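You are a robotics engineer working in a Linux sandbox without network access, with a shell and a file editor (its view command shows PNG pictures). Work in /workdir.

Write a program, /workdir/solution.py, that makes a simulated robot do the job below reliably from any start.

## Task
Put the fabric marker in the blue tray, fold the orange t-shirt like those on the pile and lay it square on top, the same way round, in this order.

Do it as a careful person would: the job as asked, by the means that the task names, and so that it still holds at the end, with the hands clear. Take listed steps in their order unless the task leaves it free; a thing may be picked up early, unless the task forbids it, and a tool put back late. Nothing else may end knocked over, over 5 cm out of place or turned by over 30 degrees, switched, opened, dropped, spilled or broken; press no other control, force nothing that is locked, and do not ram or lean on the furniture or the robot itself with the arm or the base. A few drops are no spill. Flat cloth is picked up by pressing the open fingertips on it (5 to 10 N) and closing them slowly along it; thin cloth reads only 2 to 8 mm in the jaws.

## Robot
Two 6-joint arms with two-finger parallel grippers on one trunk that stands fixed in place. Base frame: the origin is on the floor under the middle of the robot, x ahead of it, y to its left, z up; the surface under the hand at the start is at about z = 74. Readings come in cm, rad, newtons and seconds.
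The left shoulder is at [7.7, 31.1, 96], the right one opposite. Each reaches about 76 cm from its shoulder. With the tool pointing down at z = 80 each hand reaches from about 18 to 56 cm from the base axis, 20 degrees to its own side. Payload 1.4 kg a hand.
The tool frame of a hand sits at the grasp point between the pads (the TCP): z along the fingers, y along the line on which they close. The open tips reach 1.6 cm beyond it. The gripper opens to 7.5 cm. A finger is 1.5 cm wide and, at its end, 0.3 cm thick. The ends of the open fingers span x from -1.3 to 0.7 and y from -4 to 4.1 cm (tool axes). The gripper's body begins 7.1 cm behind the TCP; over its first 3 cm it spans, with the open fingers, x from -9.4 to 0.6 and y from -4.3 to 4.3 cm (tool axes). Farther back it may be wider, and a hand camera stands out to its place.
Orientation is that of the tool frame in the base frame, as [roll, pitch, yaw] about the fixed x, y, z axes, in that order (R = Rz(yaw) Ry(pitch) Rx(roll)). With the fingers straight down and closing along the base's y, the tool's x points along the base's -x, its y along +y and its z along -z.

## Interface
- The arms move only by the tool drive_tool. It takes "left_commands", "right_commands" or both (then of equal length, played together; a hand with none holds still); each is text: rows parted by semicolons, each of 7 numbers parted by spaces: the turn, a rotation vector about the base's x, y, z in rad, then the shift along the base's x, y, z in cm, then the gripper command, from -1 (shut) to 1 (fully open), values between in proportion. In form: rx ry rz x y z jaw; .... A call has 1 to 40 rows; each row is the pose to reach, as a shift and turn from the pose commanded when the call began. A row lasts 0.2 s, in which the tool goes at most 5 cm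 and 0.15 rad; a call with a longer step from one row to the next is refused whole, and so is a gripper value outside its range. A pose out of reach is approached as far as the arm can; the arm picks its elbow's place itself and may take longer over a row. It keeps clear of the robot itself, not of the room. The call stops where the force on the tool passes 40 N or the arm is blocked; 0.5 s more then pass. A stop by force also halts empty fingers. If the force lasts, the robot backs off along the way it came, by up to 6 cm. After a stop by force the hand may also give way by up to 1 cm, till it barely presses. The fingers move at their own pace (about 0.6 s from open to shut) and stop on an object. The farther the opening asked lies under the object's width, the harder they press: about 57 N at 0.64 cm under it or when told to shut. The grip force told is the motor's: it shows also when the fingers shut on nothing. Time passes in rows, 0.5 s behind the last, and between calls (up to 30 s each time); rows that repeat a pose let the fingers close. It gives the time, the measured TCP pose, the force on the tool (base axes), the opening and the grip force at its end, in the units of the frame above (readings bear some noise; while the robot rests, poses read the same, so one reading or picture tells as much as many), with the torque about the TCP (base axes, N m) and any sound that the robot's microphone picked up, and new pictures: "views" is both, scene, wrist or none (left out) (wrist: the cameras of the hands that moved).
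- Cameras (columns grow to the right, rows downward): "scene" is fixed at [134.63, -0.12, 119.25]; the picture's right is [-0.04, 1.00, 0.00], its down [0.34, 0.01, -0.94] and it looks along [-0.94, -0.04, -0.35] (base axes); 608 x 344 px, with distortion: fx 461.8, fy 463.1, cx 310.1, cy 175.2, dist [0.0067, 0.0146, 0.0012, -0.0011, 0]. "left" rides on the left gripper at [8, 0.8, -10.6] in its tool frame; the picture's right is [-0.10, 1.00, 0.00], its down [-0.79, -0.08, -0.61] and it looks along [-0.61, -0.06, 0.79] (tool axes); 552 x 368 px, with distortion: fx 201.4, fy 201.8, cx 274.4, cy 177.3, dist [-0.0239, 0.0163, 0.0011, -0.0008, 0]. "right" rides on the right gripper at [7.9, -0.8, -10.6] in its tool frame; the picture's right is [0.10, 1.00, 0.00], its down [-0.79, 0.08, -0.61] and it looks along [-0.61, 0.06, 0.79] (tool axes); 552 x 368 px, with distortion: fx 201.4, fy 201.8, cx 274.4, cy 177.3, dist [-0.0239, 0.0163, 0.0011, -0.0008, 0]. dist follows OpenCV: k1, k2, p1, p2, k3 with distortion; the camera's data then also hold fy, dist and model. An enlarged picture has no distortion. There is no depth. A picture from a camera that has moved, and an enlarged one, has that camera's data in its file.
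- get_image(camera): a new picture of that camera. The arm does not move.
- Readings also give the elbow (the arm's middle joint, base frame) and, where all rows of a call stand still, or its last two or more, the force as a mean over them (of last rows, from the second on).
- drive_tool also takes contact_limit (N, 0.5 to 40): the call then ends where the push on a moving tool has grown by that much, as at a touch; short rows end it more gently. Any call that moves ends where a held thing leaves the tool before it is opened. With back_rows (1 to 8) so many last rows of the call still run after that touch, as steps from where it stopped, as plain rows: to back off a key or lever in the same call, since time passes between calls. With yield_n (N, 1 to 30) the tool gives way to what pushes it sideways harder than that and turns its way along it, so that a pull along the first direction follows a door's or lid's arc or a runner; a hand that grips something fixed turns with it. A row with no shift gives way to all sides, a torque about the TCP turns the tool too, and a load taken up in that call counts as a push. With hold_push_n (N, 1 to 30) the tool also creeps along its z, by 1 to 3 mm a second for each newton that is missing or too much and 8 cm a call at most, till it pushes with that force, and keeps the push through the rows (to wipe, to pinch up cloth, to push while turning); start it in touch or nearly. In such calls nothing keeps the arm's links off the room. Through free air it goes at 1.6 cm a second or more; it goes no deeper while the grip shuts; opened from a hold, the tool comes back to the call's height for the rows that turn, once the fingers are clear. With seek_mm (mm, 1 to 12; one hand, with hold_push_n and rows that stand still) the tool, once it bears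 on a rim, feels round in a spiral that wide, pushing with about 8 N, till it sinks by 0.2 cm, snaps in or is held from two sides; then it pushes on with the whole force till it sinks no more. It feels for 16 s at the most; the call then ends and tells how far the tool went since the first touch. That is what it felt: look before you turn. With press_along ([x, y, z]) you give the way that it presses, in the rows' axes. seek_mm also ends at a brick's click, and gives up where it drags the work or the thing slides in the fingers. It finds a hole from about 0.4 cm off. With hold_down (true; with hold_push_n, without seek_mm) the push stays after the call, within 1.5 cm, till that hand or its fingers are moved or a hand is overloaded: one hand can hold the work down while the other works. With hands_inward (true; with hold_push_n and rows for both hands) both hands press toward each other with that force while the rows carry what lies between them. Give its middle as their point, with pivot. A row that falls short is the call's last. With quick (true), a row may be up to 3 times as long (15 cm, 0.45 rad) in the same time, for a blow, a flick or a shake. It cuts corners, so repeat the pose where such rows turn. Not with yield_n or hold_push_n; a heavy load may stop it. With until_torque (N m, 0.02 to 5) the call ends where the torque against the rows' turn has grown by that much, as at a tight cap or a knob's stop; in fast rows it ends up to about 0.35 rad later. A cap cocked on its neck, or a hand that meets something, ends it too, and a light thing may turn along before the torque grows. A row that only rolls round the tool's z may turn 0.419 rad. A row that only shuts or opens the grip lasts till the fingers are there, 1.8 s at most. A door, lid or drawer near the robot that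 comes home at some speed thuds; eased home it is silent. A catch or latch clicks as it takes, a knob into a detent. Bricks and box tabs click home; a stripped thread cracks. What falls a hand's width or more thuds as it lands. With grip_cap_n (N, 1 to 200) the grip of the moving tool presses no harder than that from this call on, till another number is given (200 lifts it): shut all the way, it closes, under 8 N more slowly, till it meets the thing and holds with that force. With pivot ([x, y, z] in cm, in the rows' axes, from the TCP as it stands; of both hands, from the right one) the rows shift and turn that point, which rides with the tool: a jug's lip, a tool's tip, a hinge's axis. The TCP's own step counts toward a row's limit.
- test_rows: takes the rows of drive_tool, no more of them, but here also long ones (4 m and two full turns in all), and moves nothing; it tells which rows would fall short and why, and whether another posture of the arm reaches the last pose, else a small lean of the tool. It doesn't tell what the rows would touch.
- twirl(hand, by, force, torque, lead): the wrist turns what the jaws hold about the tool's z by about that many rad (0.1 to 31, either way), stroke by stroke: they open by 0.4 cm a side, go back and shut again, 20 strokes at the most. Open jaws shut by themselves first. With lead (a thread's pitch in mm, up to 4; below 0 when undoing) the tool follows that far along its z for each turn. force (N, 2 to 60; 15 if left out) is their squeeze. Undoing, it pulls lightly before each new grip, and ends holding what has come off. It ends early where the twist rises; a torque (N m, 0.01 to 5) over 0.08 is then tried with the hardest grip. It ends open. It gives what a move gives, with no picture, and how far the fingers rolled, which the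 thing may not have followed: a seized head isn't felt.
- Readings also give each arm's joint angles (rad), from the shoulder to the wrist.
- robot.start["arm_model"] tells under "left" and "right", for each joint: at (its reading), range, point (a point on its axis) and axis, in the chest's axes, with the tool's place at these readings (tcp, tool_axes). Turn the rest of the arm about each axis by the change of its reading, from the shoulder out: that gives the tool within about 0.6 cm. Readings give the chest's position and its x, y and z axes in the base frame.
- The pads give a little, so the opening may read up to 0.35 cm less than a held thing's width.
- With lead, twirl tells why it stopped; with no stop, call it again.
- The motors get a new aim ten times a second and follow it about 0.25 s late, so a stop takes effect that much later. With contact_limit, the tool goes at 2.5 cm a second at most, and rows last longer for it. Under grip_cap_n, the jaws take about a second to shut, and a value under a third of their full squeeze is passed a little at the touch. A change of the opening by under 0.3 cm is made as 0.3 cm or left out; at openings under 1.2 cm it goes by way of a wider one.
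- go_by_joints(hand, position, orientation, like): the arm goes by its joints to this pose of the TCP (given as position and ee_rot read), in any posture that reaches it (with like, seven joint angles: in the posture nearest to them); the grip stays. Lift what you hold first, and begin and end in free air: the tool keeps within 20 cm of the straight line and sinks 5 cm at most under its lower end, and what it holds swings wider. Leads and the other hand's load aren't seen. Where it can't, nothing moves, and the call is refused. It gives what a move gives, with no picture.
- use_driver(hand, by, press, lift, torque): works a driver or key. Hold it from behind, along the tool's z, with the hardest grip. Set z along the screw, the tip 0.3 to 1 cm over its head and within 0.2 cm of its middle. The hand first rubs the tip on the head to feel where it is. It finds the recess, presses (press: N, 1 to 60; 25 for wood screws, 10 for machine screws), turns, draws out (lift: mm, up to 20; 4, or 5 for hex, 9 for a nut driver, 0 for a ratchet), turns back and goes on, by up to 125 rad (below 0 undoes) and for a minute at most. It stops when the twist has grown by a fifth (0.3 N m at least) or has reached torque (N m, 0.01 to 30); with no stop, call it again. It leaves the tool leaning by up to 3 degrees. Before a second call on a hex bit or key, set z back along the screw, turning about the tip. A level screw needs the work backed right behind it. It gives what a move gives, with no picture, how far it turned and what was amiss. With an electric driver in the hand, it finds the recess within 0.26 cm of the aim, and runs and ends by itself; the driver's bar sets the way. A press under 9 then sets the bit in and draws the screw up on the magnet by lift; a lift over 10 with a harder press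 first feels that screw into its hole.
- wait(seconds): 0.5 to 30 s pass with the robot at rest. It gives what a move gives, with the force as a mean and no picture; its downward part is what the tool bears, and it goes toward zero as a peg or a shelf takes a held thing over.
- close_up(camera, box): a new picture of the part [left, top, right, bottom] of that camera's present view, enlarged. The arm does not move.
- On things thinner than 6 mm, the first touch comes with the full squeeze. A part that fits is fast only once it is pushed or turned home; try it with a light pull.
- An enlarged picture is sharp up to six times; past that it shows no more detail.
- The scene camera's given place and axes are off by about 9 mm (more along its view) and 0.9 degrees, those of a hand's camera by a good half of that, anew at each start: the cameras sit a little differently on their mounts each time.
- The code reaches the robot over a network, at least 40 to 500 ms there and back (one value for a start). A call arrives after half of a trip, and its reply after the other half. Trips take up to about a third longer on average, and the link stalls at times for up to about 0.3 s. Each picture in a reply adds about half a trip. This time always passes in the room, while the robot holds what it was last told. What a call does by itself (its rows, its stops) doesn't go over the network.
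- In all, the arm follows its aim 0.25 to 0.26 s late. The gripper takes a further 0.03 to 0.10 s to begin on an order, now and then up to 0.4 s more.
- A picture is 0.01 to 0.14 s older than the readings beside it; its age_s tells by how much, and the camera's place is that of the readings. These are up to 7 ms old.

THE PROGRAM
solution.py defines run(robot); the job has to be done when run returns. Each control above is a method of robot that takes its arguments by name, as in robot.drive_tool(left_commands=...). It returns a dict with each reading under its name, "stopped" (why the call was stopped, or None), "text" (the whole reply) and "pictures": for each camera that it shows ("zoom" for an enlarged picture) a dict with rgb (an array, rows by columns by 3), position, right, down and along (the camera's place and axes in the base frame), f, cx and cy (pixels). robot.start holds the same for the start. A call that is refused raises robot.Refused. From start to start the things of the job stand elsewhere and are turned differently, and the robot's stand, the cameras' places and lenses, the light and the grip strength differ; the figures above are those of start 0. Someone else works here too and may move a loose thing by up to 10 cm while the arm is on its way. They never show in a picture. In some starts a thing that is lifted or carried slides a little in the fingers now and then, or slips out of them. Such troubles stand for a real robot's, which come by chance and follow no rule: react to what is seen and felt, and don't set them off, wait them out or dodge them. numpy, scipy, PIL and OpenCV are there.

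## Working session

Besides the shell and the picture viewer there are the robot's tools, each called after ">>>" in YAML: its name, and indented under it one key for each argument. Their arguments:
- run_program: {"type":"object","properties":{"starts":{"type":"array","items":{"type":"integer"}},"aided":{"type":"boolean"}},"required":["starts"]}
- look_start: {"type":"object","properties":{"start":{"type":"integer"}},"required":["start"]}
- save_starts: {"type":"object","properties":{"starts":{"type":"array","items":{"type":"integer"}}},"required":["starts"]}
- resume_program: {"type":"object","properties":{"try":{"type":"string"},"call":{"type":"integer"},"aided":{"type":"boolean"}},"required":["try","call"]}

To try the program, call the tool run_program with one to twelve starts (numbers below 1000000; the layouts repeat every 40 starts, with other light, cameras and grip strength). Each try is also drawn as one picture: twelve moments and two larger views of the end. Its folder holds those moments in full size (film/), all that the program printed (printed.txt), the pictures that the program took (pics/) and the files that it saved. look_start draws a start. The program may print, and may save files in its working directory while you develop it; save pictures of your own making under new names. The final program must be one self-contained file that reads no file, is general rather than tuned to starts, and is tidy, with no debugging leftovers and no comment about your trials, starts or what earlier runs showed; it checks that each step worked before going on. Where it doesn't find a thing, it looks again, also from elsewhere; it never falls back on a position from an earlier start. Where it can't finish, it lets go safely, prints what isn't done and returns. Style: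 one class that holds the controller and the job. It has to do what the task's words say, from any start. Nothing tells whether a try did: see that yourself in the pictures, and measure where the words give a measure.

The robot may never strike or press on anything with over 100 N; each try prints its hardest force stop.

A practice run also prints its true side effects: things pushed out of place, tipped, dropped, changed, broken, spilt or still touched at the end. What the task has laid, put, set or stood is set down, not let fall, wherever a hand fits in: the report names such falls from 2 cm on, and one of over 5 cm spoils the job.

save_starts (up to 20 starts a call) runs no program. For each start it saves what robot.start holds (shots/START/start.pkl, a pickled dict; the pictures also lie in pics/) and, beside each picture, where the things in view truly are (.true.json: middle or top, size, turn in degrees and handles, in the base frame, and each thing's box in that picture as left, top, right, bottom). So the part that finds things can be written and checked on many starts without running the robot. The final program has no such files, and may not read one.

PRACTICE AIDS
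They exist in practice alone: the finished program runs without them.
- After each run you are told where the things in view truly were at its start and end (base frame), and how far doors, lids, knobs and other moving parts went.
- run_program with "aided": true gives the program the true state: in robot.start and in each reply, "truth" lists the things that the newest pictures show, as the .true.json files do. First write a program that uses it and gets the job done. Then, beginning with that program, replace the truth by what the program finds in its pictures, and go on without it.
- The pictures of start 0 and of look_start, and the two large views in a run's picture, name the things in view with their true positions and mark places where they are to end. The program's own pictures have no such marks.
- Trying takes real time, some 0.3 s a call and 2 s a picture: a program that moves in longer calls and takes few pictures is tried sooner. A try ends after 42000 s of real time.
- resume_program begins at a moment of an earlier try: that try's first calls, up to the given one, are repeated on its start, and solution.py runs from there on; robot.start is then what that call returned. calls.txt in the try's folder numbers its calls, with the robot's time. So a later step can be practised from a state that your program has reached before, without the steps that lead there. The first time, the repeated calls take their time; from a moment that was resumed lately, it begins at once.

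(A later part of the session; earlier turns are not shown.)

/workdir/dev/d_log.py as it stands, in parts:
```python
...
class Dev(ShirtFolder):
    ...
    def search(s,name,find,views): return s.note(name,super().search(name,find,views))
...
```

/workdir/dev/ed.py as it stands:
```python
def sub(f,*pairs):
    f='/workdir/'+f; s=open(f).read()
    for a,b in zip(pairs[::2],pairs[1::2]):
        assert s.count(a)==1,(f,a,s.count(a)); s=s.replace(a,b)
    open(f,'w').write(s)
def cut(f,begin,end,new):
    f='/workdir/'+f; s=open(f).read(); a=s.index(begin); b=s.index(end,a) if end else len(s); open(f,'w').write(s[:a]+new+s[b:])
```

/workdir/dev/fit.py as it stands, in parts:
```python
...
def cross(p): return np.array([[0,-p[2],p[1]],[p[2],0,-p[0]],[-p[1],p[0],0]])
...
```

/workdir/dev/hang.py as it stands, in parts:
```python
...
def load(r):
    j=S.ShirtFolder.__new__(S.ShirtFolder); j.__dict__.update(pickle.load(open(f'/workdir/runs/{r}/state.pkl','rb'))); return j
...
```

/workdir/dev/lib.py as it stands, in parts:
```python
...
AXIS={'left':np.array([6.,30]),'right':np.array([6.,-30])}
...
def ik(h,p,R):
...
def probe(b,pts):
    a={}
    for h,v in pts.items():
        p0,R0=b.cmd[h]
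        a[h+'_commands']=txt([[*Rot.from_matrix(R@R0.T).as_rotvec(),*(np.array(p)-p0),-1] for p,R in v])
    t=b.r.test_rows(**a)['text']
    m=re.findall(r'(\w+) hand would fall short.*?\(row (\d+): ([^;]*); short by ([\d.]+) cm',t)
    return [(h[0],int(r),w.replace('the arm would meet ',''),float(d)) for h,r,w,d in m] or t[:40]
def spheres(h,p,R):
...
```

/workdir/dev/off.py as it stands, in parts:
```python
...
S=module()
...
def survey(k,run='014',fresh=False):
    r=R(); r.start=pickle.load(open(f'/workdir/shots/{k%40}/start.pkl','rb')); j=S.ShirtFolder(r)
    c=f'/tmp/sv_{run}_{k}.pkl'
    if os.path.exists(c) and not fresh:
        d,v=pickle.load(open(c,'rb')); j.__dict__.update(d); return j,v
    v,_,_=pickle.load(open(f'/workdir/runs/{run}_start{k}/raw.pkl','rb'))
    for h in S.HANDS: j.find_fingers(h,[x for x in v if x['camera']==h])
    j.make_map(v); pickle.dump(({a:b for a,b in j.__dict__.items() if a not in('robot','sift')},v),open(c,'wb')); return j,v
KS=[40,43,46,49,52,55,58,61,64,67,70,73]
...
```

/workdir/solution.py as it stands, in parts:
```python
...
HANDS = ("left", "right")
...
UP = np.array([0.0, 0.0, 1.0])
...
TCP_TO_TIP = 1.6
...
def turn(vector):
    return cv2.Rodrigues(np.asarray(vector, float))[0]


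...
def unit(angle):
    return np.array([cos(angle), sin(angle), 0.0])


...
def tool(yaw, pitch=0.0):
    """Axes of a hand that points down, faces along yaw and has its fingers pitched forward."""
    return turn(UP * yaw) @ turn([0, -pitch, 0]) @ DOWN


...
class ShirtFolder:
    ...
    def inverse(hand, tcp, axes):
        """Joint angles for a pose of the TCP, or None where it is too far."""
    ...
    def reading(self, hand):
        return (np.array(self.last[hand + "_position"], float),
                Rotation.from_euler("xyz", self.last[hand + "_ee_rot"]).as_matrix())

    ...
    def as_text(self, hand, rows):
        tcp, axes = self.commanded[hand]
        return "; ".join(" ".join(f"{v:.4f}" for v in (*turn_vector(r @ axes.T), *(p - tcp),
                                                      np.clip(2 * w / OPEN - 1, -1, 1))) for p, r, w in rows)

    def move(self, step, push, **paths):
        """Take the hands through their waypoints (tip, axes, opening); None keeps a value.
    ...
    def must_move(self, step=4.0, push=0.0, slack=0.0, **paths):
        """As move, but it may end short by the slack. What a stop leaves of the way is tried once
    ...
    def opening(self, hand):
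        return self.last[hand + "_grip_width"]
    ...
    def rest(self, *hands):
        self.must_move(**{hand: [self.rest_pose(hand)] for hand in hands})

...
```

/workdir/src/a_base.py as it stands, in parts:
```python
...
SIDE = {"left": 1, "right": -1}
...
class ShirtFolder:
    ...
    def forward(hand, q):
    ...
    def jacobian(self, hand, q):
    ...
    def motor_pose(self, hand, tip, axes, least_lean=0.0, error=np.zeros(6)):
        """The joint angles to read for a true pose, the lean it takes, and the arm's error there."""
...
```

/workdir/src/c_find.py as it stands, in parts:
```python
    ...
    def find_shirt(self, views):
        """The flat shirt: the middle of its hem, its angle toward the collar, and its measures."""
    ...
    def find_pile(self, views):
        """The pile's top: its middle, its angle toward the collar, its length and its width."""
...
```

```bash
cd /workdir && cat > dev/pfit.py <<'E'
import pickle,re,sys,numpy as np; sys.path.insert(0,'/workdir/dev')
import lib
from off import S
d=pickle.load(open('/workdir/runs/017_start0/probe.pkl','rb'))
B=[]
for fam,rows,text in d:
    m=re.search(r'(left|right) hand would fall short.*?\(row (\d+): the arm would meet the robot.s body; short by ([\d.]+)',text)
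    if m and int(m[2])>1:
        h=m[1]; i=int(m[2])-1; p,R,_=rows[h][i]; p0=rows[h][i-1][0]
        B.append((fam,h,(p+p0)/2,R,float(m[3])))
if __name__=='__main__':
    for fam in 'ABCD':
        print(fam)
        for f,h,p,R,s in [b for b in B if b[0]==fam][:14]:
            y=lib.spheres(h,p,R); dist=np.hypot(np.maximum(y[:,0]-15.7,0),np.maximum(np.maximum(y[:,2]-86,79-y[:,2]),0))-y[:,3]; dist[:13]=99
            k=dist.argmin(); print('  ',(p+R[:,2]*1.6).round(1),'z',R[:,2].round(2),'s',s,'sphere',k,y[k].round(1),'%.1f'%dist[k])
E
python3 dev/pfit.py
```

```text
A
   [18.   6.9 74.2] z [-0.2  -0.03 -0.98] s 0.6 sphere 55 [13.2 11.3 87.9  1.8] 0.1
   [17.6 10.8 79.6] z [-0.17  0.13 -0.98] s 0.7 sphere 47 [17.7 10.7 80.2  1.5] 0.5
   [18.8  7.3 74.4] z [-0.09  0.23 -0.97] s 0.3 sphere 55 [12.2  7.8 88.1  1.8] 0.3
   [17.2  5.6 78.8] z [-0.26 -0.16 -0.95] s 0.7 sphere 47 [17.4  5.7 79.4  1.5] 0.2
   [18.   8.2 78.3] z [-0.18  0.41 -0.89] s 0.4 sphere 47 [18.1  7.9 78.9  1.5] 0.9
   [17.6  7.  77.6] z [-0.29  0.42 -0.86] s 0.7 sphere 47 [17.8  6.7 78.1  1.5] 0.8
   [17.6  6.7 79.4] z [-0.39  0.36 -0.85] s 0.6 sphere 47 [17.8  6.5 79.9  1.5] 0.6
   [19.2  6.  76.5] z [-0.33  0.06 -0.94] s 0.3 sphere 47 [19.4  6.  77.1  1.5] 2.7
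   [18.   5.  73.1] z [-0.14  0.16 -0.98] s 0.6 sphere 55 [12.1  6.2 87.   1.8] -0.8
   [18.4  5.3 72.8] z [-0.32 -0.04 -0.95] s 0.7 sphere 55 [16.9 -0.2 86.9  1.8] -0.3
   [18.4  9.1 76.4] z [-0.29  0.05 -0.96] s 0.4 sphere 47 [18.6  9.1 76.9  1.5] 2.0
   [16.8  6.1 74.5] z [-0.27  0.21 -0.94] s 0.4 sphere 55 [12.2  1.3 88.2  1.8] 0.4
   [17.2 10.7 77.2] z [-0.31  0.03 -0.95] s 0.5 sphere 47 [17.4 10.7 77.8  1.5] 0.6
   [19.2  7.7 72.5] z [-0.08 -0.22 -0.97] s 0.6 sphere 55 [13.   6.2 86.4  1.8] -1.4
B
   [21.8 15.3 74.1] z [-0.04  0.62 -0.79] s 0.6 sphere 56 [18.6  0.7 79.4  1.8] 1.1
   [22.2 17.5 77.4] z [-0.01  0.55 -0.83] s 0.6 sphere 38 [19.1 13.7 86.8  1.7] 1.8
   [25.  21.6 76.2] z [ 0.39  0.56 -0.73] s 0.5 sphere 38 [18.  18.1 83.3  1.7] 0.6
   [24.6 14.4 74.4] z [ 0.2   0.56 -0.8 ] s 0.6 sphere 56 [16.9  1.6 79.8  1.8] -0.6
   [21.8 23.  80.4] z [ 0.13  0.53 -0.84] s 0.3 sphere 55 [15.2 10.8 86.7  1.8] -1.1
   [20.6 23.3 84.2] z [ 0.    0.64 -0.77] s 0.4 sphere 56 [19.   8.1 88.5  1.8] 2.3
   [19.8 24.8 85.9] z [ 0.25  0.44 -0.86] s 0.3 sphere 47 [19.6 24.5 86.4  1.5] 2.5
   [20.2 17.6 84.5] z [ 0.04  0.3  -0.95] s 0.6 sphere 47 [20.2 17.4 85.1  1.5] 3.0
   [21.  12.9 78.1] z [-0.18  0.28 -0.94] s 0.6 sphere 38 [19.3 11.2 88.4  1.7] 2.7
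   [25.  16.4 74.5] z [ 0.43  0.47 -0.78] s 0.4 sphere 56 [17.6  3.2 79.4  1.8] 0.1
   [21.4 15.3 82.3] z [ 0.04  0.55 -0.84] s 0.4 sphere 56 [18.7  0.9 88.4  1.8] 2.0
   [21.  17.8 81.5] z [ 0.02  0.22 -0.98] s 0.6 sphere 47 [21.  17.7 82.   1.5] 3.8
   [21.8 12.2 77.3] z [-0.09  0.22 -0.97] s 0.5 sphere 38 [19.3 11.2 87.5  1.7] 2.2
   [25.  27.7 74.4] z [ 0.35  0.49 -0.8 ] s 0.4 sphere 38 [18.2 24.4 81.7  1.7] 0.8
C
   [ 20.2 -35.9  80.5] z [-0.24  0.16 -0.96] s 0.4 sphere 47 [ 20.3 -36.   81.1   1.5] 3.1
   [ 22.2 -36.7  84.4] z [ 0.55 -0.1  -0.83] s 0.6 sphere 38 [ 15.2 -32.7  91.3   1.7] 3.6
   [ 19.8 -44.7  81.1] z [-0.12  0.34 -0.93] s 0.4 sphere 47 [ 19.9 -44.9  81.6   1.5] 2.7
   [ 19.8 -40.9  83.8] z [ 0.18  0.37 -0.91] s 0.5 sphere 47 [ 19.7 -41.1  84.4   1.5] 2.5
   [ 19.8 -43.7  82.9] z [ 0.11  0.14 -0.98] s 0.7 sphere 47 [ 19.7 -43.8  83.5   1.5] 2.5
   [ 22.2 -38.6  80.4] z [ 0.22  0.16 -0.96] s 0.7 sphere 55 [ 14.5 -47.2  90.3   1.8] 2.5
   [ 20.6 -39.2  84.6] z [ 0.06  0.1  -0.99] s 0.3 sphere 47 [ 20.6 -39.3  85.1   1.5] 3.4
   [ 21.4 -38.4  80.7] z [ 0.23  0.46 -0.86] s 0.4 sphere 55 [ 12.5 -48.7  87.5   1.8] -0.3
   [ 19.  -35.1  87.8] z [ 0.22 -0.04 -0.98] s 0.3 sphere 47 [ 18.9 -35.1  88.4   1.5] 2.5
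   [ 22.6 -41.8  82.3] z [ 0.37 -0.19 -0.91] s 0.4 sphere 38 [ 17.4 -36.8  90.    1.7] 2.7
   [ 19.4 -39.3  87.4] z [ 0.43 -0.07 -0.9 ] s 0.5 sphere 47 [ 19.1 -39.3  87.9   1.5] 2.4
   [ 19.4 -40.5  85.5] z [ 0.16  0.22 -0.96] s 0.5 sphere 47 [ 19.3 -40.6  86.    1.5] 2.1
   [ 20.6 -37.8  82.9] z [ 0.1   0.34 -0.94] s 0.3 sphere 47 [ 20.5 -38.   83.5   1.5] 3.3
   [ 19.8 -39.9  86.4] z [ 0.16  0.04 -0.99] s 0.3 sphere 47 [ 19.7 -39.9  87.    1.5] 2.6
D
   [ 20.3 -28.5  85.4] z [-0.18 -0.8  -0.57] s 0.4 sphere 47 [ 20.4 -28.1  85.8   1.5] 3.2
   [ 19.9 -27.1  84.4] z [ 0.04 -0.72 -0.69] s 0.6 sphere 55 [ 15.  -13.1  87.7   1.8] -0.1
   [ 22.7 -25.9  81.5] z [ 0.01 -0.82 -0.57] s 0.6 sphere 35 [ 19.  -17.6  86.9   1.7] 1.7
   [ 25.2 -29.5  81.9] z [ 0.47 -0.56 -0.68] s 0.7 sphere 56 [ 18.  -15.6  84.8   1.8] 0.5
   [ 25.2 -29.1  83.1] z [ 0.48 -0.63 -0.61] s 0.7 sphere 56 [ 18.3 -14.8  84.5   1.8] 0.8
   [ 25.6 -27.6  82.6] z [ 0.45 -0.8  -0.4 ] s 0.7 sphere 35 [ 17.8 -21.3  85.9   1.7] 0.4
   [ 24.8 -29.2  82.8] z [ 0.38 -0.81 -0.45] s 0.7 sphere 35 [ 17.7 -22.9  87.6   1.7] 0.9
   [ 24.  -28.3  84.8] z [ 0.41 -0.71 -0.57] s 0.3 sphere 56 [ 17.1 -13.9  85.    1.8] -0.4
   [ 21.1 -30.   84.9] z [-0.01 -0.82 -0.57] s 0.4 sphere 35 [ 17.5 -21.7  90.3   1.7] 2.9
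   [ 24.4 -29.7  83.8] z [ 0.33 -0.81 -0.48] s 0.4 sphere 35 [ 17.7 -23.2  88.8   1.7] 1.8
   [ 19.9 -24.4  80.3] z [-0.34 -0.66 -0.68] s 0.6 sphere 47 [ 20.1 -24.   80.7   1.5] 2.9
   [ 20.7 -31.   81.9] z [-0.04 -0.79 -0.62] s 0.5 sphere 56 [ 17.2 -15.6  83.7   1.8] -0.3
   [ 24.8 -30.4  82. ] z [ 0.36 -0.84 -0.4 ] s 0.6 sphere 35 [ 17.8 -23.7  86.2   1.7] 0.4
   [ 22.7 -27.3  83.6] z [ 0.25 -0.81 -0.52] s 0.5 sphere 56 [ 18.  -12.2  82.8   1.8] 0.5
```

```bash
cd /workdir && cat > dev/probe.py <<'E'

import pickle,re,time
def run(robot):
    j=ShirtFolder(robot); rng=np.random.default_rng(int(abs(robot.start['left_position'][0])*1000)); U=rng.uniform; out=[]; log=open('out.txt','w',buffering=1)
    j.rest(*HANDS)
    def ax(yaw,pitch,roll=0): return turn(unit(yaw)*roll)@tool(yaw,pitch)
    def ok(h,p,R):
        q=j.inverse(h,np.array(p,float)-R[:,2]*TCP_TO_TIP,R)
        return q is not None and min(2.05-q[1],q[2]-.4,3-q[2],1.53-abs(q[3]),1.53-abs(q[4]),2.0-abs(q[5]))>0.03
    def ask(fam,h,poses,w):
        poses=[p for p in poses if ok(h,*p)] if fam in 'EF' else poses
        if len(poses)<15 or not all(ok(h,*p) for p in poses): return False
        rows=[(np.array(p,float)-R[:,2]*TCP_TO_TIP,R,w) for p,R in poses]
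        try: r=robot.test_rows(**{h+'_commands':j.as_text(h,rows)})
        except robot.Refused as e: print('refused',e,file=log); return True
        o=HANDS[h=='left']
        out.append((fam,h,rows,r['text'],j.opening(h),j.reading(o),j.commanded[o])); return True
    L=np.linspace
    def tries(f,n):
        for _ in range(n):
            for _ in range(80):
                if f(): break
    def A():
        y,z,R=U(-3,11),U(72,78),ax(U(-.5,.9),U(-.65,.1),U(-.35,.35)); return ask('A','right',[((t,y,z),R) for t in L(27,13,36)],w)
    def B():
        y,z,R=U(18,28),U(74,86),ax(U(.9,1.5),U(.3,.8),U(-.2,.2)); return ask('B','right',[((t,y,z),R) for t in L(29,16,36)],w)
    def C():
        y,z,R=U(-45,-35),U(80,88),ax(U(.7,1.6),U(.1,.7),U(-.5,.3)); return ask('C','right',[((t,y,z),R) for t in L(26,14,31)],w)
    def D():
        y,z,R=U(-32,-24),U(80,88),ax(U(-1.8,-1.1),U(.7,1.2),U(-.4,.4)); return ask('D','left',[((t,y,z),R) for t in L(27,14,33)],w)
    which=int(rng.integers(1)) if 0 else abs(robot.start['left_position'][0]-26.71)<.01
    if which:
        for w in (0.0,3.2):
            j.must_move(left=[((25,60,99),tool(.8),w)]*4,right=[((27,-45,99),tool(-.3),w)]*4)
            tries(A,45); tries(B,20); tries(C,25)
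            j.must_move(left=[((27,45,99),tool(.3),w)],right=[((5,-65,99),tool(-1.5),w)]); tries(D,25)
            j.rest(*HANDS)
    else:
        w=0.0
        for i in range(14):
            l=((U(55,61),U(8,14),U(79,82)),ax(U(-.4,.4),U(.35,.7),U(-.2,.2)))
            j.must_move(left=[((50,20,95),tool(0,.5),w),(*l,w)],right=[((27,-40,99),tool(-.3),w)])
            def E():
                x,z,R=U(20,27),l[0][2]+U(-2,4),ax(U(-.5,.6),U(-.65,-.1),U(-.3,.3)); return ask('E','right',[((x,t,z),R) for t in L(-3,20,40)],w)
            tries(E,8)
        j.must_move(left=[((40,20,95),tool(-.5,.5),w)],right=[((20,-60,99),tool(-1.0),w)])
        for i in range(18):
            k=i//6; m,a=[(np.array([43,4,U(80,84)]),U(.6,.85)),(np.array([U(35,45),U(-36,0),U(95,104)]),U(-.1,.5)),(np.array([U(23,30),U(-38,-32),U(85,96)]),U(-.1,.1))][k]
            n=unit(a+pi/2); Rl=ax(a-pi/2+U(-.1,.3),U(*[(.4,.75),(.7,1.2),(.7,1.1)][k]),U(-.1,.1))
            if not j.move(4.,0.,left=[(m+n*5+UP*4,Rl,w),(m+n*5,Rl,w)]): print('stop',j.last['text'][-300:],file=log)
            def F():
                Rr=ax(a+pi/2+U(-.7,.1),U(.1,.7),U(-.3,.3)); o=unit(a)*U(-1,1)+UP*U(-1,1); return ask('F','right',[(m+o-n*t,Rr) for t in L(14,-5,39)],w)
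            tries(F,7)
    pickle.dump(out,open('probe.pkl','wb'))
E
cat src/*.py dev/probe.py > solution.py
```

```text
(no output)
```

>>> run_program:
  starts: [0,1]

```text
start 0: the program ran to its end; ended at 89 s after 237 calls; force stops 0; side effects: none; picture: runs/018_start0/film.png
truly, at the start (base frame, cm): fabric marker middle [50.5, 30.7, 74.8], turned 8.0 degrees; blue tray top [63.6, -37.5, 74.4], turned -72.0 degrees; orange t-shirt middle [42.8, 1.0, 74.2], its own corners (two of the hem, then the upper outer ends) [[18.5, 16.0, 74.2], [20.9, -17.2, 74.2], [56.0, -23.3, 74.3], [52.5, 27.0, 74.3]], the middle of its top edge [63.1, 2.5, 74.2], 100% lying open; folded orange t-shirt middle [30.0, -32.4, 79.2], turned -89.0 degrees; folded orange t-shirt middle [30.1, -32.3, 77.1], turned -88.0 degrees; folded orange t-shirt middle [30.6, -33.0, 75.0], turned -90.0 degrees
truly, at the end (base frame, cm): fabric marker middle [50.5, 30.7, 74.8], turned 8.0 degrees; blue tray top [63.6, -37.5, 74.4], turned -72.0 degrees; orange t-shirt middle [42.8, 1.0, 74.2], its own corners (two of the hem, then the upper outer ends) [[18.5, 16.0, 74.2], [20.9, -17.2, 74.2], [56.0, -23.3, 74.3], [52.5, 27.0, 74.3]], the middle of its top edge [63.1, 2.5, 74.2], 100% lying open; folded orange t-shirt middle [30.0, -32.4, 79.2], turned -89.0 degrees; folded orange t-shirt middle [30.1, -32.3, 77.1], turned -88.0 degrees; folded orange t-shirt middle [30.6, -33.0, 75.0], turned -90.0 degrees

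start 1: the program ran to its end; ended at 109 s after 272 calls; force stops 0; side effects: none; picture: runs/018_start1/film.png
truly, at the start (base frame, cm): fabric marker middle [49.9, 38.8, 74.8], turned -33.0 degrees; blue tray top [62.7, -36.3, 74.4], turned -77.0 degrees; orange t-shirt middle [42.8, 1.0, 74.2], its own corners (two of the hem, then the upper outer ends) [[18.5, 16.0, 74.2], [20.9, -17.2, 74.2], [56.0, -23.3, 74.3], [52.5, 27.0, 74.3]], the middle of its top edge [63.1, 2.5, 74.2], 100% lying open; folded orange t-shirt middle [31.1, -35.8, 79.2], turned -91.0 degrees; folded orange t-shirt middle [31.0, -35.8, 77.1], turned -90.0 degrees; folded orange t-shirt middle [31.5, -36.6, 75.0], turned -93.0 degrees; blue tray middle [62.7, -36.3, 75.5], turned -77.0 degrees
truly, at the end (base frame, cm): fabric marker middle [49.9, 38.8, 74.8], turned -33.0 degrees; blue tray top [62.7, -36.3, 74.4], turned -77.0 degrees; orange t-shirt middle [42.8, 1.0, 74.2], its own corners (two of the hem, then the upper outer ends) [[18.5, 16.0, 74.2], [20.9, -17.2, 74.2], [56.0, -23.3, 74.3], [52.5, 27.0, 74.3]], the middle of its top edge [63.1, 2.5, 74.2], 100% lying open; folded orange t-shirt middle [31.1, -35.8, 79.2], turned -91.0 degrees; folded orange t-shirt middle [31.0, -35.8, 77.1], turned -90.0 degrees; folded orange t-shirt middle [31.5, -36.6, 75.0], turned -93.0 degrees; blue tray middle [62.7, -36.3, 75.5], turned -77.0 degrees
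```

```bash
cd /workdir && cat > dev/pfit.py <<'E'
import pickle,re,sys,numpy as np,collections; sys.path.insert(0,'/workdir/dev')
import lib
from off import S
from scipy.optimize import least_squares
Z=np.array([0,0,1.])
def frames(h,p,R):
    """origin and axes of: forearm (at J4), wrist link (at W), tool"""
    q=lib.ik(h,p,R); u=np.array([np.cos(q[0]),np.sin(q[0]),0]); n=np.cross(Z,u); B=np.array([*lib.AXIS[h],96.]); up=np.pi/2-q[1]
    E=B+2*u+26.4*(np.cos(up)*u+np.sin(up)*Z); fo=up-q[2]; f=np.cos(fo)*u+np.sin(fo)*Z; g=-np.sin(fo)*u+np.cos(fo)*Z; J=E+24.5*f+6*g
    W=p-R@np.array([4.4,0,16.63]); dn=(W-J)/7.4; a=np.cross(n,dn)*-1
    a=a*np.sign(a@(u*(-dn[2])+Z*(dn@u)))
    return [(J,np.c_[f,n,g]),(W,np.c_[a,n,-dn]),(p,R)]
body=[];arms=[]
for r in('018_start0','018_start1'):
  for fam,h,rows,text,w,rd,cm in pickle.load(open(f'/workdir/runs/{r}/probe.pkl','rb')):
    m=re.search(r'would fall short.*?\(row (\d+): the arm would meet the (\w+)',text)
    if m and int(m[1])>1:
        i=int(m[1])-1; p=(rows[i][0]+rows[i-1][0])/2
        if np.linalg.norm(rows[i][0]-rows[i-1][0])>1: continue
        (body if m[2]=='robot' else arms).append((fam,h,p,rows[i][1],w,rd,cm))
if __name__=='__main__':
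    print(collections.Counter((b[0],round(b[4])) for b in body),collections.Counter(b[0] for b in arms))
    for fam in 'EF':
        for f,h,p,R,w,rd,cm in [b for b in arms if b[0]==fam][::4]:
            a=lib.spheres(h,p,R); b=lib.spheres('left',*rd); D=np.linalg.norm(a[:,None,:3]-b[None,:,:3],axis=2)-a[:,None,3]-b[None,:,3]; i,k=np.unravel_index(D.argmin(),D.shape)
            print(fam,(p+R[:,2]*1.6).round(1),(rd[0]+rd[1][:,2]*1.6).round(1),i,k,'%.1f'%D.min())
E
python3 dev/pfit.py; cat runs/018_start*/out.txt | head
```

```text
Counter({('A', 0): 45, ('A', 3): 44, ('C', 3): 23, ('D', 3): 22, ('C', 0): 20, ('D', 0): 20, ('B', 3): 20, ('B', 0): 19}) Counter({'E': 50, 'F': 39, 'D': 3})
E [23.1  9.7 82.8] [58.1 10.5 79.8] 23 20 1.3
E [20.2  0.8 83.3] [56.2  9.9 81.8] 24 12 3.9
E [23.8  6.1 84. ] [56.2  9.9 81.8] 23 18 3.6
E [23.4 13.8 81.7] [57.8 11.  81.2] 23 19 1.4
E [23.9  6.1 82.6] [58.8 10.3 82.4] 23 14 3.7
E [23.5  2.6 83.5] [55.4  7.8 81. ] 23 18 2.1
E [23.6 13.8 81.8] [58.4  8.6 79.4] 25 18 3.7
E [23.6 10.3 78.3] [58.4  8.6 79.4] 30 56 -1.2
E [20.9 17.9 82.7] [55.4 11.  81.5] 25 12 3.0
E [21.2  8.5 81.8] [60.   8.2 79.6] 30 12 3.2
E [20.1  9.7 79.7] [60.   8.2 79.6] 30 12 2.5
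E [26.6  7.3 79.5] [55.8  9.3 81.6] 23 20 1.7
E [25.4  9.7 83. ] [57.4 11.8 80.4] 23 18 2.8
F [40.3  6.  79.6] [39.4  7.6 80.3] 43 45 -2.9
F [41.   5.2 80.6] [39.4  7.6 80.6] 46 34 -3.4
F [41.5  5.1 82.8] [40.1  8.1 81.9] 34 44 -2.8
F [41.5  4.5 82. ] [40.1  8.1 81.9] 45 34 -2.9
F [40.4  6.7 84.3] [39.7  7.8 83.7] 34 43 -3.6
F [43.   2.9 82.2] [38.8  7.4 82.6] 46 34 -2.5
F [42.5  4.5 82.2] [39.1  7.5 81.9] 34 43 -3.1
F [ 40.8 -22.8  96.5] [ 41.2 -20.6  94.9] 34 44 -2.8
F [38.4 -9.7 95.2] [38.2 -5.4 96.1] 46 34 -2.2
F [ 25.4 -32.3  94.2] [ 24.7 -31.7  93.3] 34 44 -3.9
```

```bash
cd /workdir && cat > dev/pfit2.py <<'E'
from pfit import *
P=np.array([b[2] for b in body]); R=np.array([b[3] for b in body]); W=np.array([b[4] for b in body]); SG=np.array([1 if b[1]=='left' else -1 for b in body])
x0=np.array([[8.5,0,-11,2],[5,0,-10,1.5],[0,3.6,-8.3,1.7],[-7.9,3.6,-8.3,1.7],[-4,3.6,-8.3,1.7],[-.5,.5,.5,1.5],[-1.5,1,-3,1.8],[0,1,-5,1.8],[-4.4,0,-12,3.5]],float)
def dist(x,P,R,W,SG,each=False):
    box=x[-2:]; s=x[:-2].reshape(-1,4); o=[]
    for k,(a,b,c,r) in enumerate(s):
        for m in((1,) if k<2 else (1,-1)):
            y=b*SG if k<2 else m*(b+(W/2 if k in(5,6,7) else 0*W))
            pt=P+R[:,:,0]*a+R[:,:,1]*y[:,None]+R[:,:,2]*c
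            dx,dz=pt[:,0]-15.7,np.maximum(pt[:,2]-box[1],box[0]-pt[:,2])
            o.append(np.where((dx<0)&(dz<0),np.maximum(dx,dz),np.hypot(np.maximum(dx,0),np.maximum(dz,0)))-r)
    return np.array(o) if each else np.min(o,axis=0)
if __name__=='__main__':
    best=None; rng=np.random.default_rng(0); X0=np.r_[x0.ravel(),79,86]
    for t in range(25):
        f=least_squares(lambda x:np.r_[dist(x,P,R,W,SG),.1*(x-X0)],X0+rng.normal(0,.8,len(X0))*(t>0),loss='soft_l1',f_scale=.3)
        if best is None or f.cost<best.cost: best=f
    x=best.x; e=dist(x,P,R,W,SG); print(x[:-2].reshape(-1,4),x[-2:]); print(np.percentile(abs(e),[50,90,98,100]),np.bincount(dist(x,P,R,W,SG,True).argmin(0)))
    np.save('/workdir/dev/body.npy',x)
E
cd dev && python3 pfit2.py
```

```text
[[  8.78   1.01 -12.72   1.83]
 [  5.72  -0.39  -9.61  -1.03]
 [  0.09   3.44  -7.25   0.88]
 [ -8.     3.43  -8.43   1.46]
 [ -4.11   3.15  -8.04   1.32]
 [  0.39   0.25   0.6    0.85]
 [  0.01   0.34  -2.19   1.31]
 [  0.45   2.05  -4.43   0.7 ]
 [ -4.4   -0.   -12.     3.5 ]] [79.37 86.14]
[0.11 0.29 0.58 1.67] [41  5 21 15  0  0  1  2 42  9 27 10 26 14]
```

```bash
cd /workdir && cat > dev/errs.py <<'E'
import pickle,glob,sys,os; sys.path.insert(0,'/workdir/dev')
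from off import *
E=[]
for f in sorted(glob.glob('/workdir/runs/01[569]_start*/state.pkl')+glob.glob('/workdir/runs/0[2-9]*_start*/state.pkl')):
    d=pickle.load(open(f,'rb'))
    if d.get('pile'): E.append((int(f.split('start')[-1].split('/')[0]),d['arm_error'],{k:v for k,v in d['shirt'].items() if k in('hem','angle')},d['pile']))
for k in KS:
    j,v=survey(k); s=j.find_shirt(v); E.append((k,j.arm_error,{a:s[a] for a in('hem','angle')},j.find_pile(v)))
E=list({e[0]:e for e in E}.values()); pickle.dump(E,open('/workdir/dev/errs.pkl','wb')); print([e[0] for e in E])
E
python3 dev/errs.py; cat > dev/hem.py <<'E'
import sys; sys.path.insert(0,'/workdir/dev')
from off import *
import lib,pfit2
X=np.load('/workdir/dev/body.npy'); E=pickle.load(open('/workdir/dev/errs.pkl','rb'))
def beam(h,p,R,w): return pfit2.dist(X,np.array([p]),np.array([R]),np.array([w]),np.array([S.SIDE[h]]))[0]
def arms(L,R):
    a=lib.spheres('left',*L); b=lib.spheres('right',*R); D=np.linalg.norm(a[:,None,:3]-b[None,:,:3],axis=2)-a[:,None,3]-b[None,:,3]
    D[31:,31:]+=3; D[:31,:]-=3.9; D[31:,:31]-=3.9; return D.min()
def motor(j,h,tip,ax,push):
    q,lean,_=j.motor_pose(h,tip,ax); q=q-push*j.jacobian(h,q)[2]/S.STIFFNESS; return j.forward(h,q),lean
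if __name__=='__main__':
  r=R(); r.start=pickle.load(open('/workdir/shots/0/start.pkl','rb')); j=S.ShirtFolder(r)
  for u,yaw,pit in[(1.6,0,-.38),(2,0,-.5),(2,-.3,-.45),(2,-.3,-.52),(2,-.3,-.6),(2,-.45,-.52),(2,-.45,-.6),(2.4,-.3,-.5),(2,-.6,-.6)]:
    o=[]
    for k,err,sh,_ in E:
        j.arm_error=err; al,ac=S.unit(sh['angle']),S.unit(sh['angle']+np.pi/2); g=sh['hem']+ac*8.4+S.UP*.2
        (rp,l1),(lp,l2)=motor(j,'right',g+al*u-S.UP*.3,S.tool(sh['angle']+yaw,pit),9.5),motor(j,'left',g+al*40.5,S.tool(sh['angle'],.42),9.5)
        r2,l3=motor(j,'right',g+al*u+S.UP*2,S.tool(sh['angle']+yaw,pit),0); l4=motor(j,'left',g+al*40.5+S.UP*2,S.tool(sh['angle'],.42),0)[0]
        o.append([beam('right',*rp,3.9),beam('right',*r2,3.9),arms(lp,rp),arms(l4,r2),arms(lp,r2),-l1,-l2,-l3])
    print(u,yaw,pit,np.min(o,0),np.median(o,0)[:5])
E
python3 dev/hem.py
```

```text
Traceback (most recent call last):
  File "/workdir/dev/errs.py", line 8, in <module>
    j,v=survey(k); s=j.find_shirt(v); E.append((k,j.arm_error,{a:s[a] for a in('hem','angle')},j.find_pile(v)))
                                                                                               ~~~~~~~~~~~^^^
  File "S", line 721, in find_pile
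  File "S", line 703, in find_chest
TypeError: 'NoneType' object is not subscriptable
Traceback (most recent call last):
  File "/workdir/dev/hem.py", line 4, in <module>
    X=np.load('/workdir/dev/body.npy'); E=pickle.load(open('/workdir/dev/errs.pkl','rb'))
                                                      ~~~~^^^^^^^^^^^^^^^^^^^^^^^^^^^^^^
FileNotFoundError: [Errno 2] No such file or directory: '/workdir/dev/errs.pkl'
```

```bash
cd /workdir && sed -i 's/s=j.find_shirt(v); E/s=j.shirt=j.find_shirt(v); E/' dev/errs.py && python3 dev/errs.py && python3 dev/hem.py
```

```text
[0, 1, 10, 11, 2, 3, 4, 5, 6, 7, 8, 9, 40, 43, 46, 49, 52, 55, 58, 61, 64, 67, 70, 73]
1.6 0 -0.38 [-1.83  3.13 -0.95 -0.54 -1.69 -0.   -0.06 -0.  ] [ 0.62  4.54  1.09  1.56 -0.3 ]
2 0 -0.5 [-0.06  3.89 -3.48 -0.97 -1.97 -0.02 -0.06 -0.04] [ 2.84  4.99 -1.05  0.76 -0.24]
2 -0.3 -0.45 [-1.27  3.47 -3.09 -1.06  0.58 -0.   -0.06 -0.  ] [ 1.57  4.55 -0.51  1.32  2.16]
2 -0.3 -0.52 [-0.32  3.68 -4.58 -2.48 -0.86 -0.   -0.06 -0.  ] [ 2.58  4.62 -1.97 -0.06  1.04]
2 -0.3 -0.6 [ 0.81  3.84 -6.17 -3.91 -2.5  -0.   -0.06 -0.  ] [ 3.73  4.67 -3.33 -1.46 -0.73]
2 -0.45 -0.52 [-0.51  3.25 -3.26 -1.8  -0.01 -0.   -0.06 -0.  ] [ 2.32  4.29 -0.69  0.61  1.88]
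2 -0.45 -0.6 [ 0.51  3.47 -4.36 -3.06 -1.41 -0.   -0.06 -0.  ] [ 3.4   4.36 -2.05 -0.6   0.39]
2.4 -0.3 -0.5 [-0.2   4.02 -4.49 -2.47 -0.63 -0.   -0.06 -0.  ] [ 2.69  4.97 -1.94 -0.08  1.22]
2 -0.6 -0.6 [ 0.26  3.   -2.15 -1.47  0.14 -0.   -0.06 -0.  ] [ 3.11  4.06 -0.1   0.91  1.92]
```

```bash
cd /workdir && cat > dev/pfit3.py <<'E'
from pfit import *
import pfit2
X=np.load('/workdir/dev/body.npy')[:-2].reshape(-1,4)
# link spheres: frame index, position, radius
L0=np.array([[0,0,0,0,3.5],[0,-5,0,0,3.3],[0,-10,0,0,3.3],[0,-15,0,0,3.3],[0,-20,0,0,3.5],[0,-24,0,-5,4.5],[0,-7.5,0,0,3.3],[0,-12.5,0,0,3.3],[0,-17.5,0,0,3.3],[0,-2.5,0,0,3.3],
 [1,6,0,0,3.5],[1,3,0,0,3.5],[1,4,0,4,3.5],[1,0,0,0,3.5]],float)
def tool_s(h,w):
    o=[]
    for k,(a,b,c,r) in enumerate(X):
        if k==0: o.append([a,b*S.SIDE[h],c,r])
        elif k>1: o+=[[a,m*(b+(w/2 if k in(5,6,7) else 0)),c,r] for m in(1,-1)]
    return np.array(o)
def pack(h,p,R,w=0.):
    F=frames(h,p,R); t=tool_s(h,w); return np.array([f[0] for f in F[:2]]),np.array([f[1] for f in F[:2]]),np.c_[p+t[:,:3]@R.T,t[:,3]]
def world(x,K):
    s=x[:-1].reshape(-1,4); i=L0[:,0].astype(int); O,A,T=K
    return np.concatenate([np.concatenate([O[:,i]+np.einsum('nkij,kj->nki',A[:,i],s[:,:3]),np.broadcast_to(s[:,3:],(len(O),len(s),1))],2),T],1)
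def dist(x,Ka,Kb,each=False):
    a,b=world(x,Ka),world(x,Kb); D=np.linalg.norm(a[:,:,None,:3]-b[:,None,:,:3],axis=3)-a[:,:,None,3]-b[:,None,:,3]-x[-1]
    return D if each else D.reshape(len(D),-1).min(1)
def stack(l): return [np.array(c) for c in zip(*l)]
if __name__=='__main__':
    A=[b for b in arms if b[0] in'EF']; Ka=stack([pack('right',b[2],b[3]) for b in A]); Kb=stack([pack('left',*b[5]) for b in A])
    C=[]
    for fam,h,rows,text,w,rd,cm in pickle.load(open('/workdir/runs/018_start1/probe.pkl','rb')):
        if 'every row' in text: C+=[(rows[i][:2],rd) for i in range(len(rows)-1,0,-9)]
    Ca=stack([pack('right',*c[0]) for c in C]); Cb=stack([pack('left',*c[1]) for c in C])
    X0=np.r_[L0[:,1:].ravel(),0]; best=None; rng=np.random.default_rng(0)
    for t in range(5):
        f=least_squares(lambda x:np.r_[dist(x,Ka,Kb),.5*np.minimum(dist(x,Ca,Cb),0),.15*(x-X0)],X0+rng.normal(0,.6,len(X0))*(t>0),loss='soft_l1',f_scale=.3,max_nfev=40)
        if best is None or f.cost<best.cost: best=f
    x=best.x; e=dist(x,Ka,Kb); print(x[:-1].reshape(-1,4),x[-1]); E=np.array([b[0]=='E' for b in A]); print(np.percentile(abs(e[E]),[50,90,98,100]),np.percentile(e[~E],[0,50,100]),np.sort(dist(x,Ca,Cb))[:5])
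    np.save('/workdir/dev/arms.npy',x)
E
cd dev && timeout 560 python3 pfit3.py && cd .. && python3 - <<'E'
import sys; sys.path.insert(0,'/workdir/dev')
from ed import *
cut('dev/hem.py','def arms(','def motor(','''import pfit3
XA=np.load('/workdir/dev/arms.npy')
def arms(L,R): return pfit3.dist(XA,pfit3.stack([pfit3.pack('left',*L)]),pfit3.stack([pfit3.pack('right',*R)]))[0]
''')
E
python3 dev/hem.py
```

```text
[[  0.     0.04   1.63   6.32]
 [ -5.29  -0.3    0.03   3.57]
 [ -9.95   0.07  -0.47   3.24]
 [-15.03   0.01  -0.01   3.28]
 [-20.02   0.01   0.01   3.53]
 [-24.52  -0.98  -4.3    6.01]
 [ -7.39   0.13  -0.19   3.41]
 [-12.65  -0.39   0.21   3.37]
 [-20.76  -4.5   -0.7    4.17]
 [ -2.6   -0.26  -0.41   3.77]
 [  7.38  -0.14  -0.86   4.33]
 [  2.97  -0.06   0.01   3.49]
 [  6.43   0.91   4.74   4.81]
 [  0.41  -0.01   2.55   4.58]] -2.9231475658090043
[0.09 0.32 0.64 1.05] [-1.03 -0.01  0.79] [-0.42 -0.09 -0.08 -0.05  0.09]
1.6 0 -0.38 [-1.83  3.13  0.59 -0.26 -2.72 -0.   -0.06 -0.  ] [ 0.62  4.54  3.41  2.15 -0.23]
2 0 -0.5 [-0.06  3.89  0.57  0.84 -2.56 -0.02 -0.06 -0.04] [2.84 4.99 2.65 3.54 0.63]
2 -0.3 -0.45 [-1.27  3.47  1.04  2.62  0.14 -0.   -0.06 -0.  ] [1.57 4.55 3.82 4.6  2.31]
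2 -0.3 -0.52 [-0.32  3.68 -0.08  2.04  0.51 -0.   -0.06 -0.  ] [2.58 4.62 2.84 4.11 2.8 ]
2 -0.3 -0.6 [ 0.81  3.84 -0.65  1.24  1.29 -0.   -0.06 -0.  ] [3.73 4.67 1.69 3.79 2.8 ]
2 -0.45 -0.52 [-0.51  3.25  1.66  2.92  2.45 -0.   -0.06 -0.  ] [2.32 4.29 3.96 5.12 4.13]
2 -0.45 -0.6 [ 0.51  3.47  1.23  2.27  2.85 -0.   -0.06 -0.  ] [3.4  4.36 3.14 4.42 4.3 ]
2.4 -0.3 -0.5 [-0.2   4.02 -0.17  1.91  0.33 -0.   -0.06 -0.  ] [2.69 4.97 2.76 3.93 2.68]
2 -0.6 -0.6 [ 0.26  3.    3.38  3.89  4.66 -0.   -0.06 -0.  ] [3.11 4.06 5.07 5.77 6.05]
```

```bash
cd /workdir && python3 - <<'E'
import sys; sys.path.insert(0,'/workdir/dev')
from ed import *
sub('dev/hem.py',"[(1.6,0,-.38),(2,0,-.5),(2,-.3,-.45),(2,-.3,-.52),(2,-.3,-.6),(2,-.45,-.52),(2,-.45,-.6),(2.4,-.3,-.5),(2,-.6,-.6)]","[(2.5,-.3,-.5),(2.5,-.4,-.5),(2.5,-.4,-.55),(3,-.4,-.5),(3,-.5,-.5),(3.5,-.4,-.45),(3.5,-.5,-.45),(2.5,-.5,-.55),(2.2,-.4,-.55)]","g+al*u-S.UP*.3","g+al*u+S.UP*(1.3*np.sin(-pit)-.3)")
E
python3 dev/hem.py
```

```text
2.5 -0.3 -0.5 [ 0.08  4.12 -0.03  1.81  0.32 -0.   -0.06 -0.  ] [2.93 5.06 2.83 3.88 2.68]
2.5 -0.4 -0.5 [ 0.    3.85  1.05  2.3   1.57 -0.   -0.06 -0.  ] [2.77 4.84 3.49 4.44 3.54]
2.5 -0.4 -0.55 [ 0.61  3.94  0.57  1.72  1.97 -0.   -0.06 -0.  ] [3.46 4.88 2.73 4.25 3.71]
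3 -0.4 -0.5 [ 0.43  4.3   0.69  1.8   1.51 -0.   -0.06 -0.  ] [3.24 5.3  2.99 4.18 3.44]
3 -0.5 -0.5 [ 0.36  4.07  1.98  2.63  2.8  -0.   -0.06 -0.  ] [3.11 5.08 4.03 5.   4.41]
3.5 -0.4 -0.45 [ 0.24  4.56  0.95  2.06  1.1  -0.   -0.06 -0.  ] [3.01 5.72 3.36 4.1  3.05]
3.5 -0.5 -0.45 [ 0.19  4.45  2.1   2.8   2.36 -0.   -0.06 -0.  ] [2.91 5.51 4.26 4.84 4.06]
2.5 -0.5 -0.55 [ 0.51  3.69  1.96  2.62  3.27 -0.   -0.06 -0.  ] [3.3  4.67 3.89 4.89 4.66]
2.2 -0.4 -0.55 [ 0.35  3.68  0.77  2.01  1.99 -0.   -0.06 -0.  ] [3.18 4.61 3.01 4.53 3.82]
```

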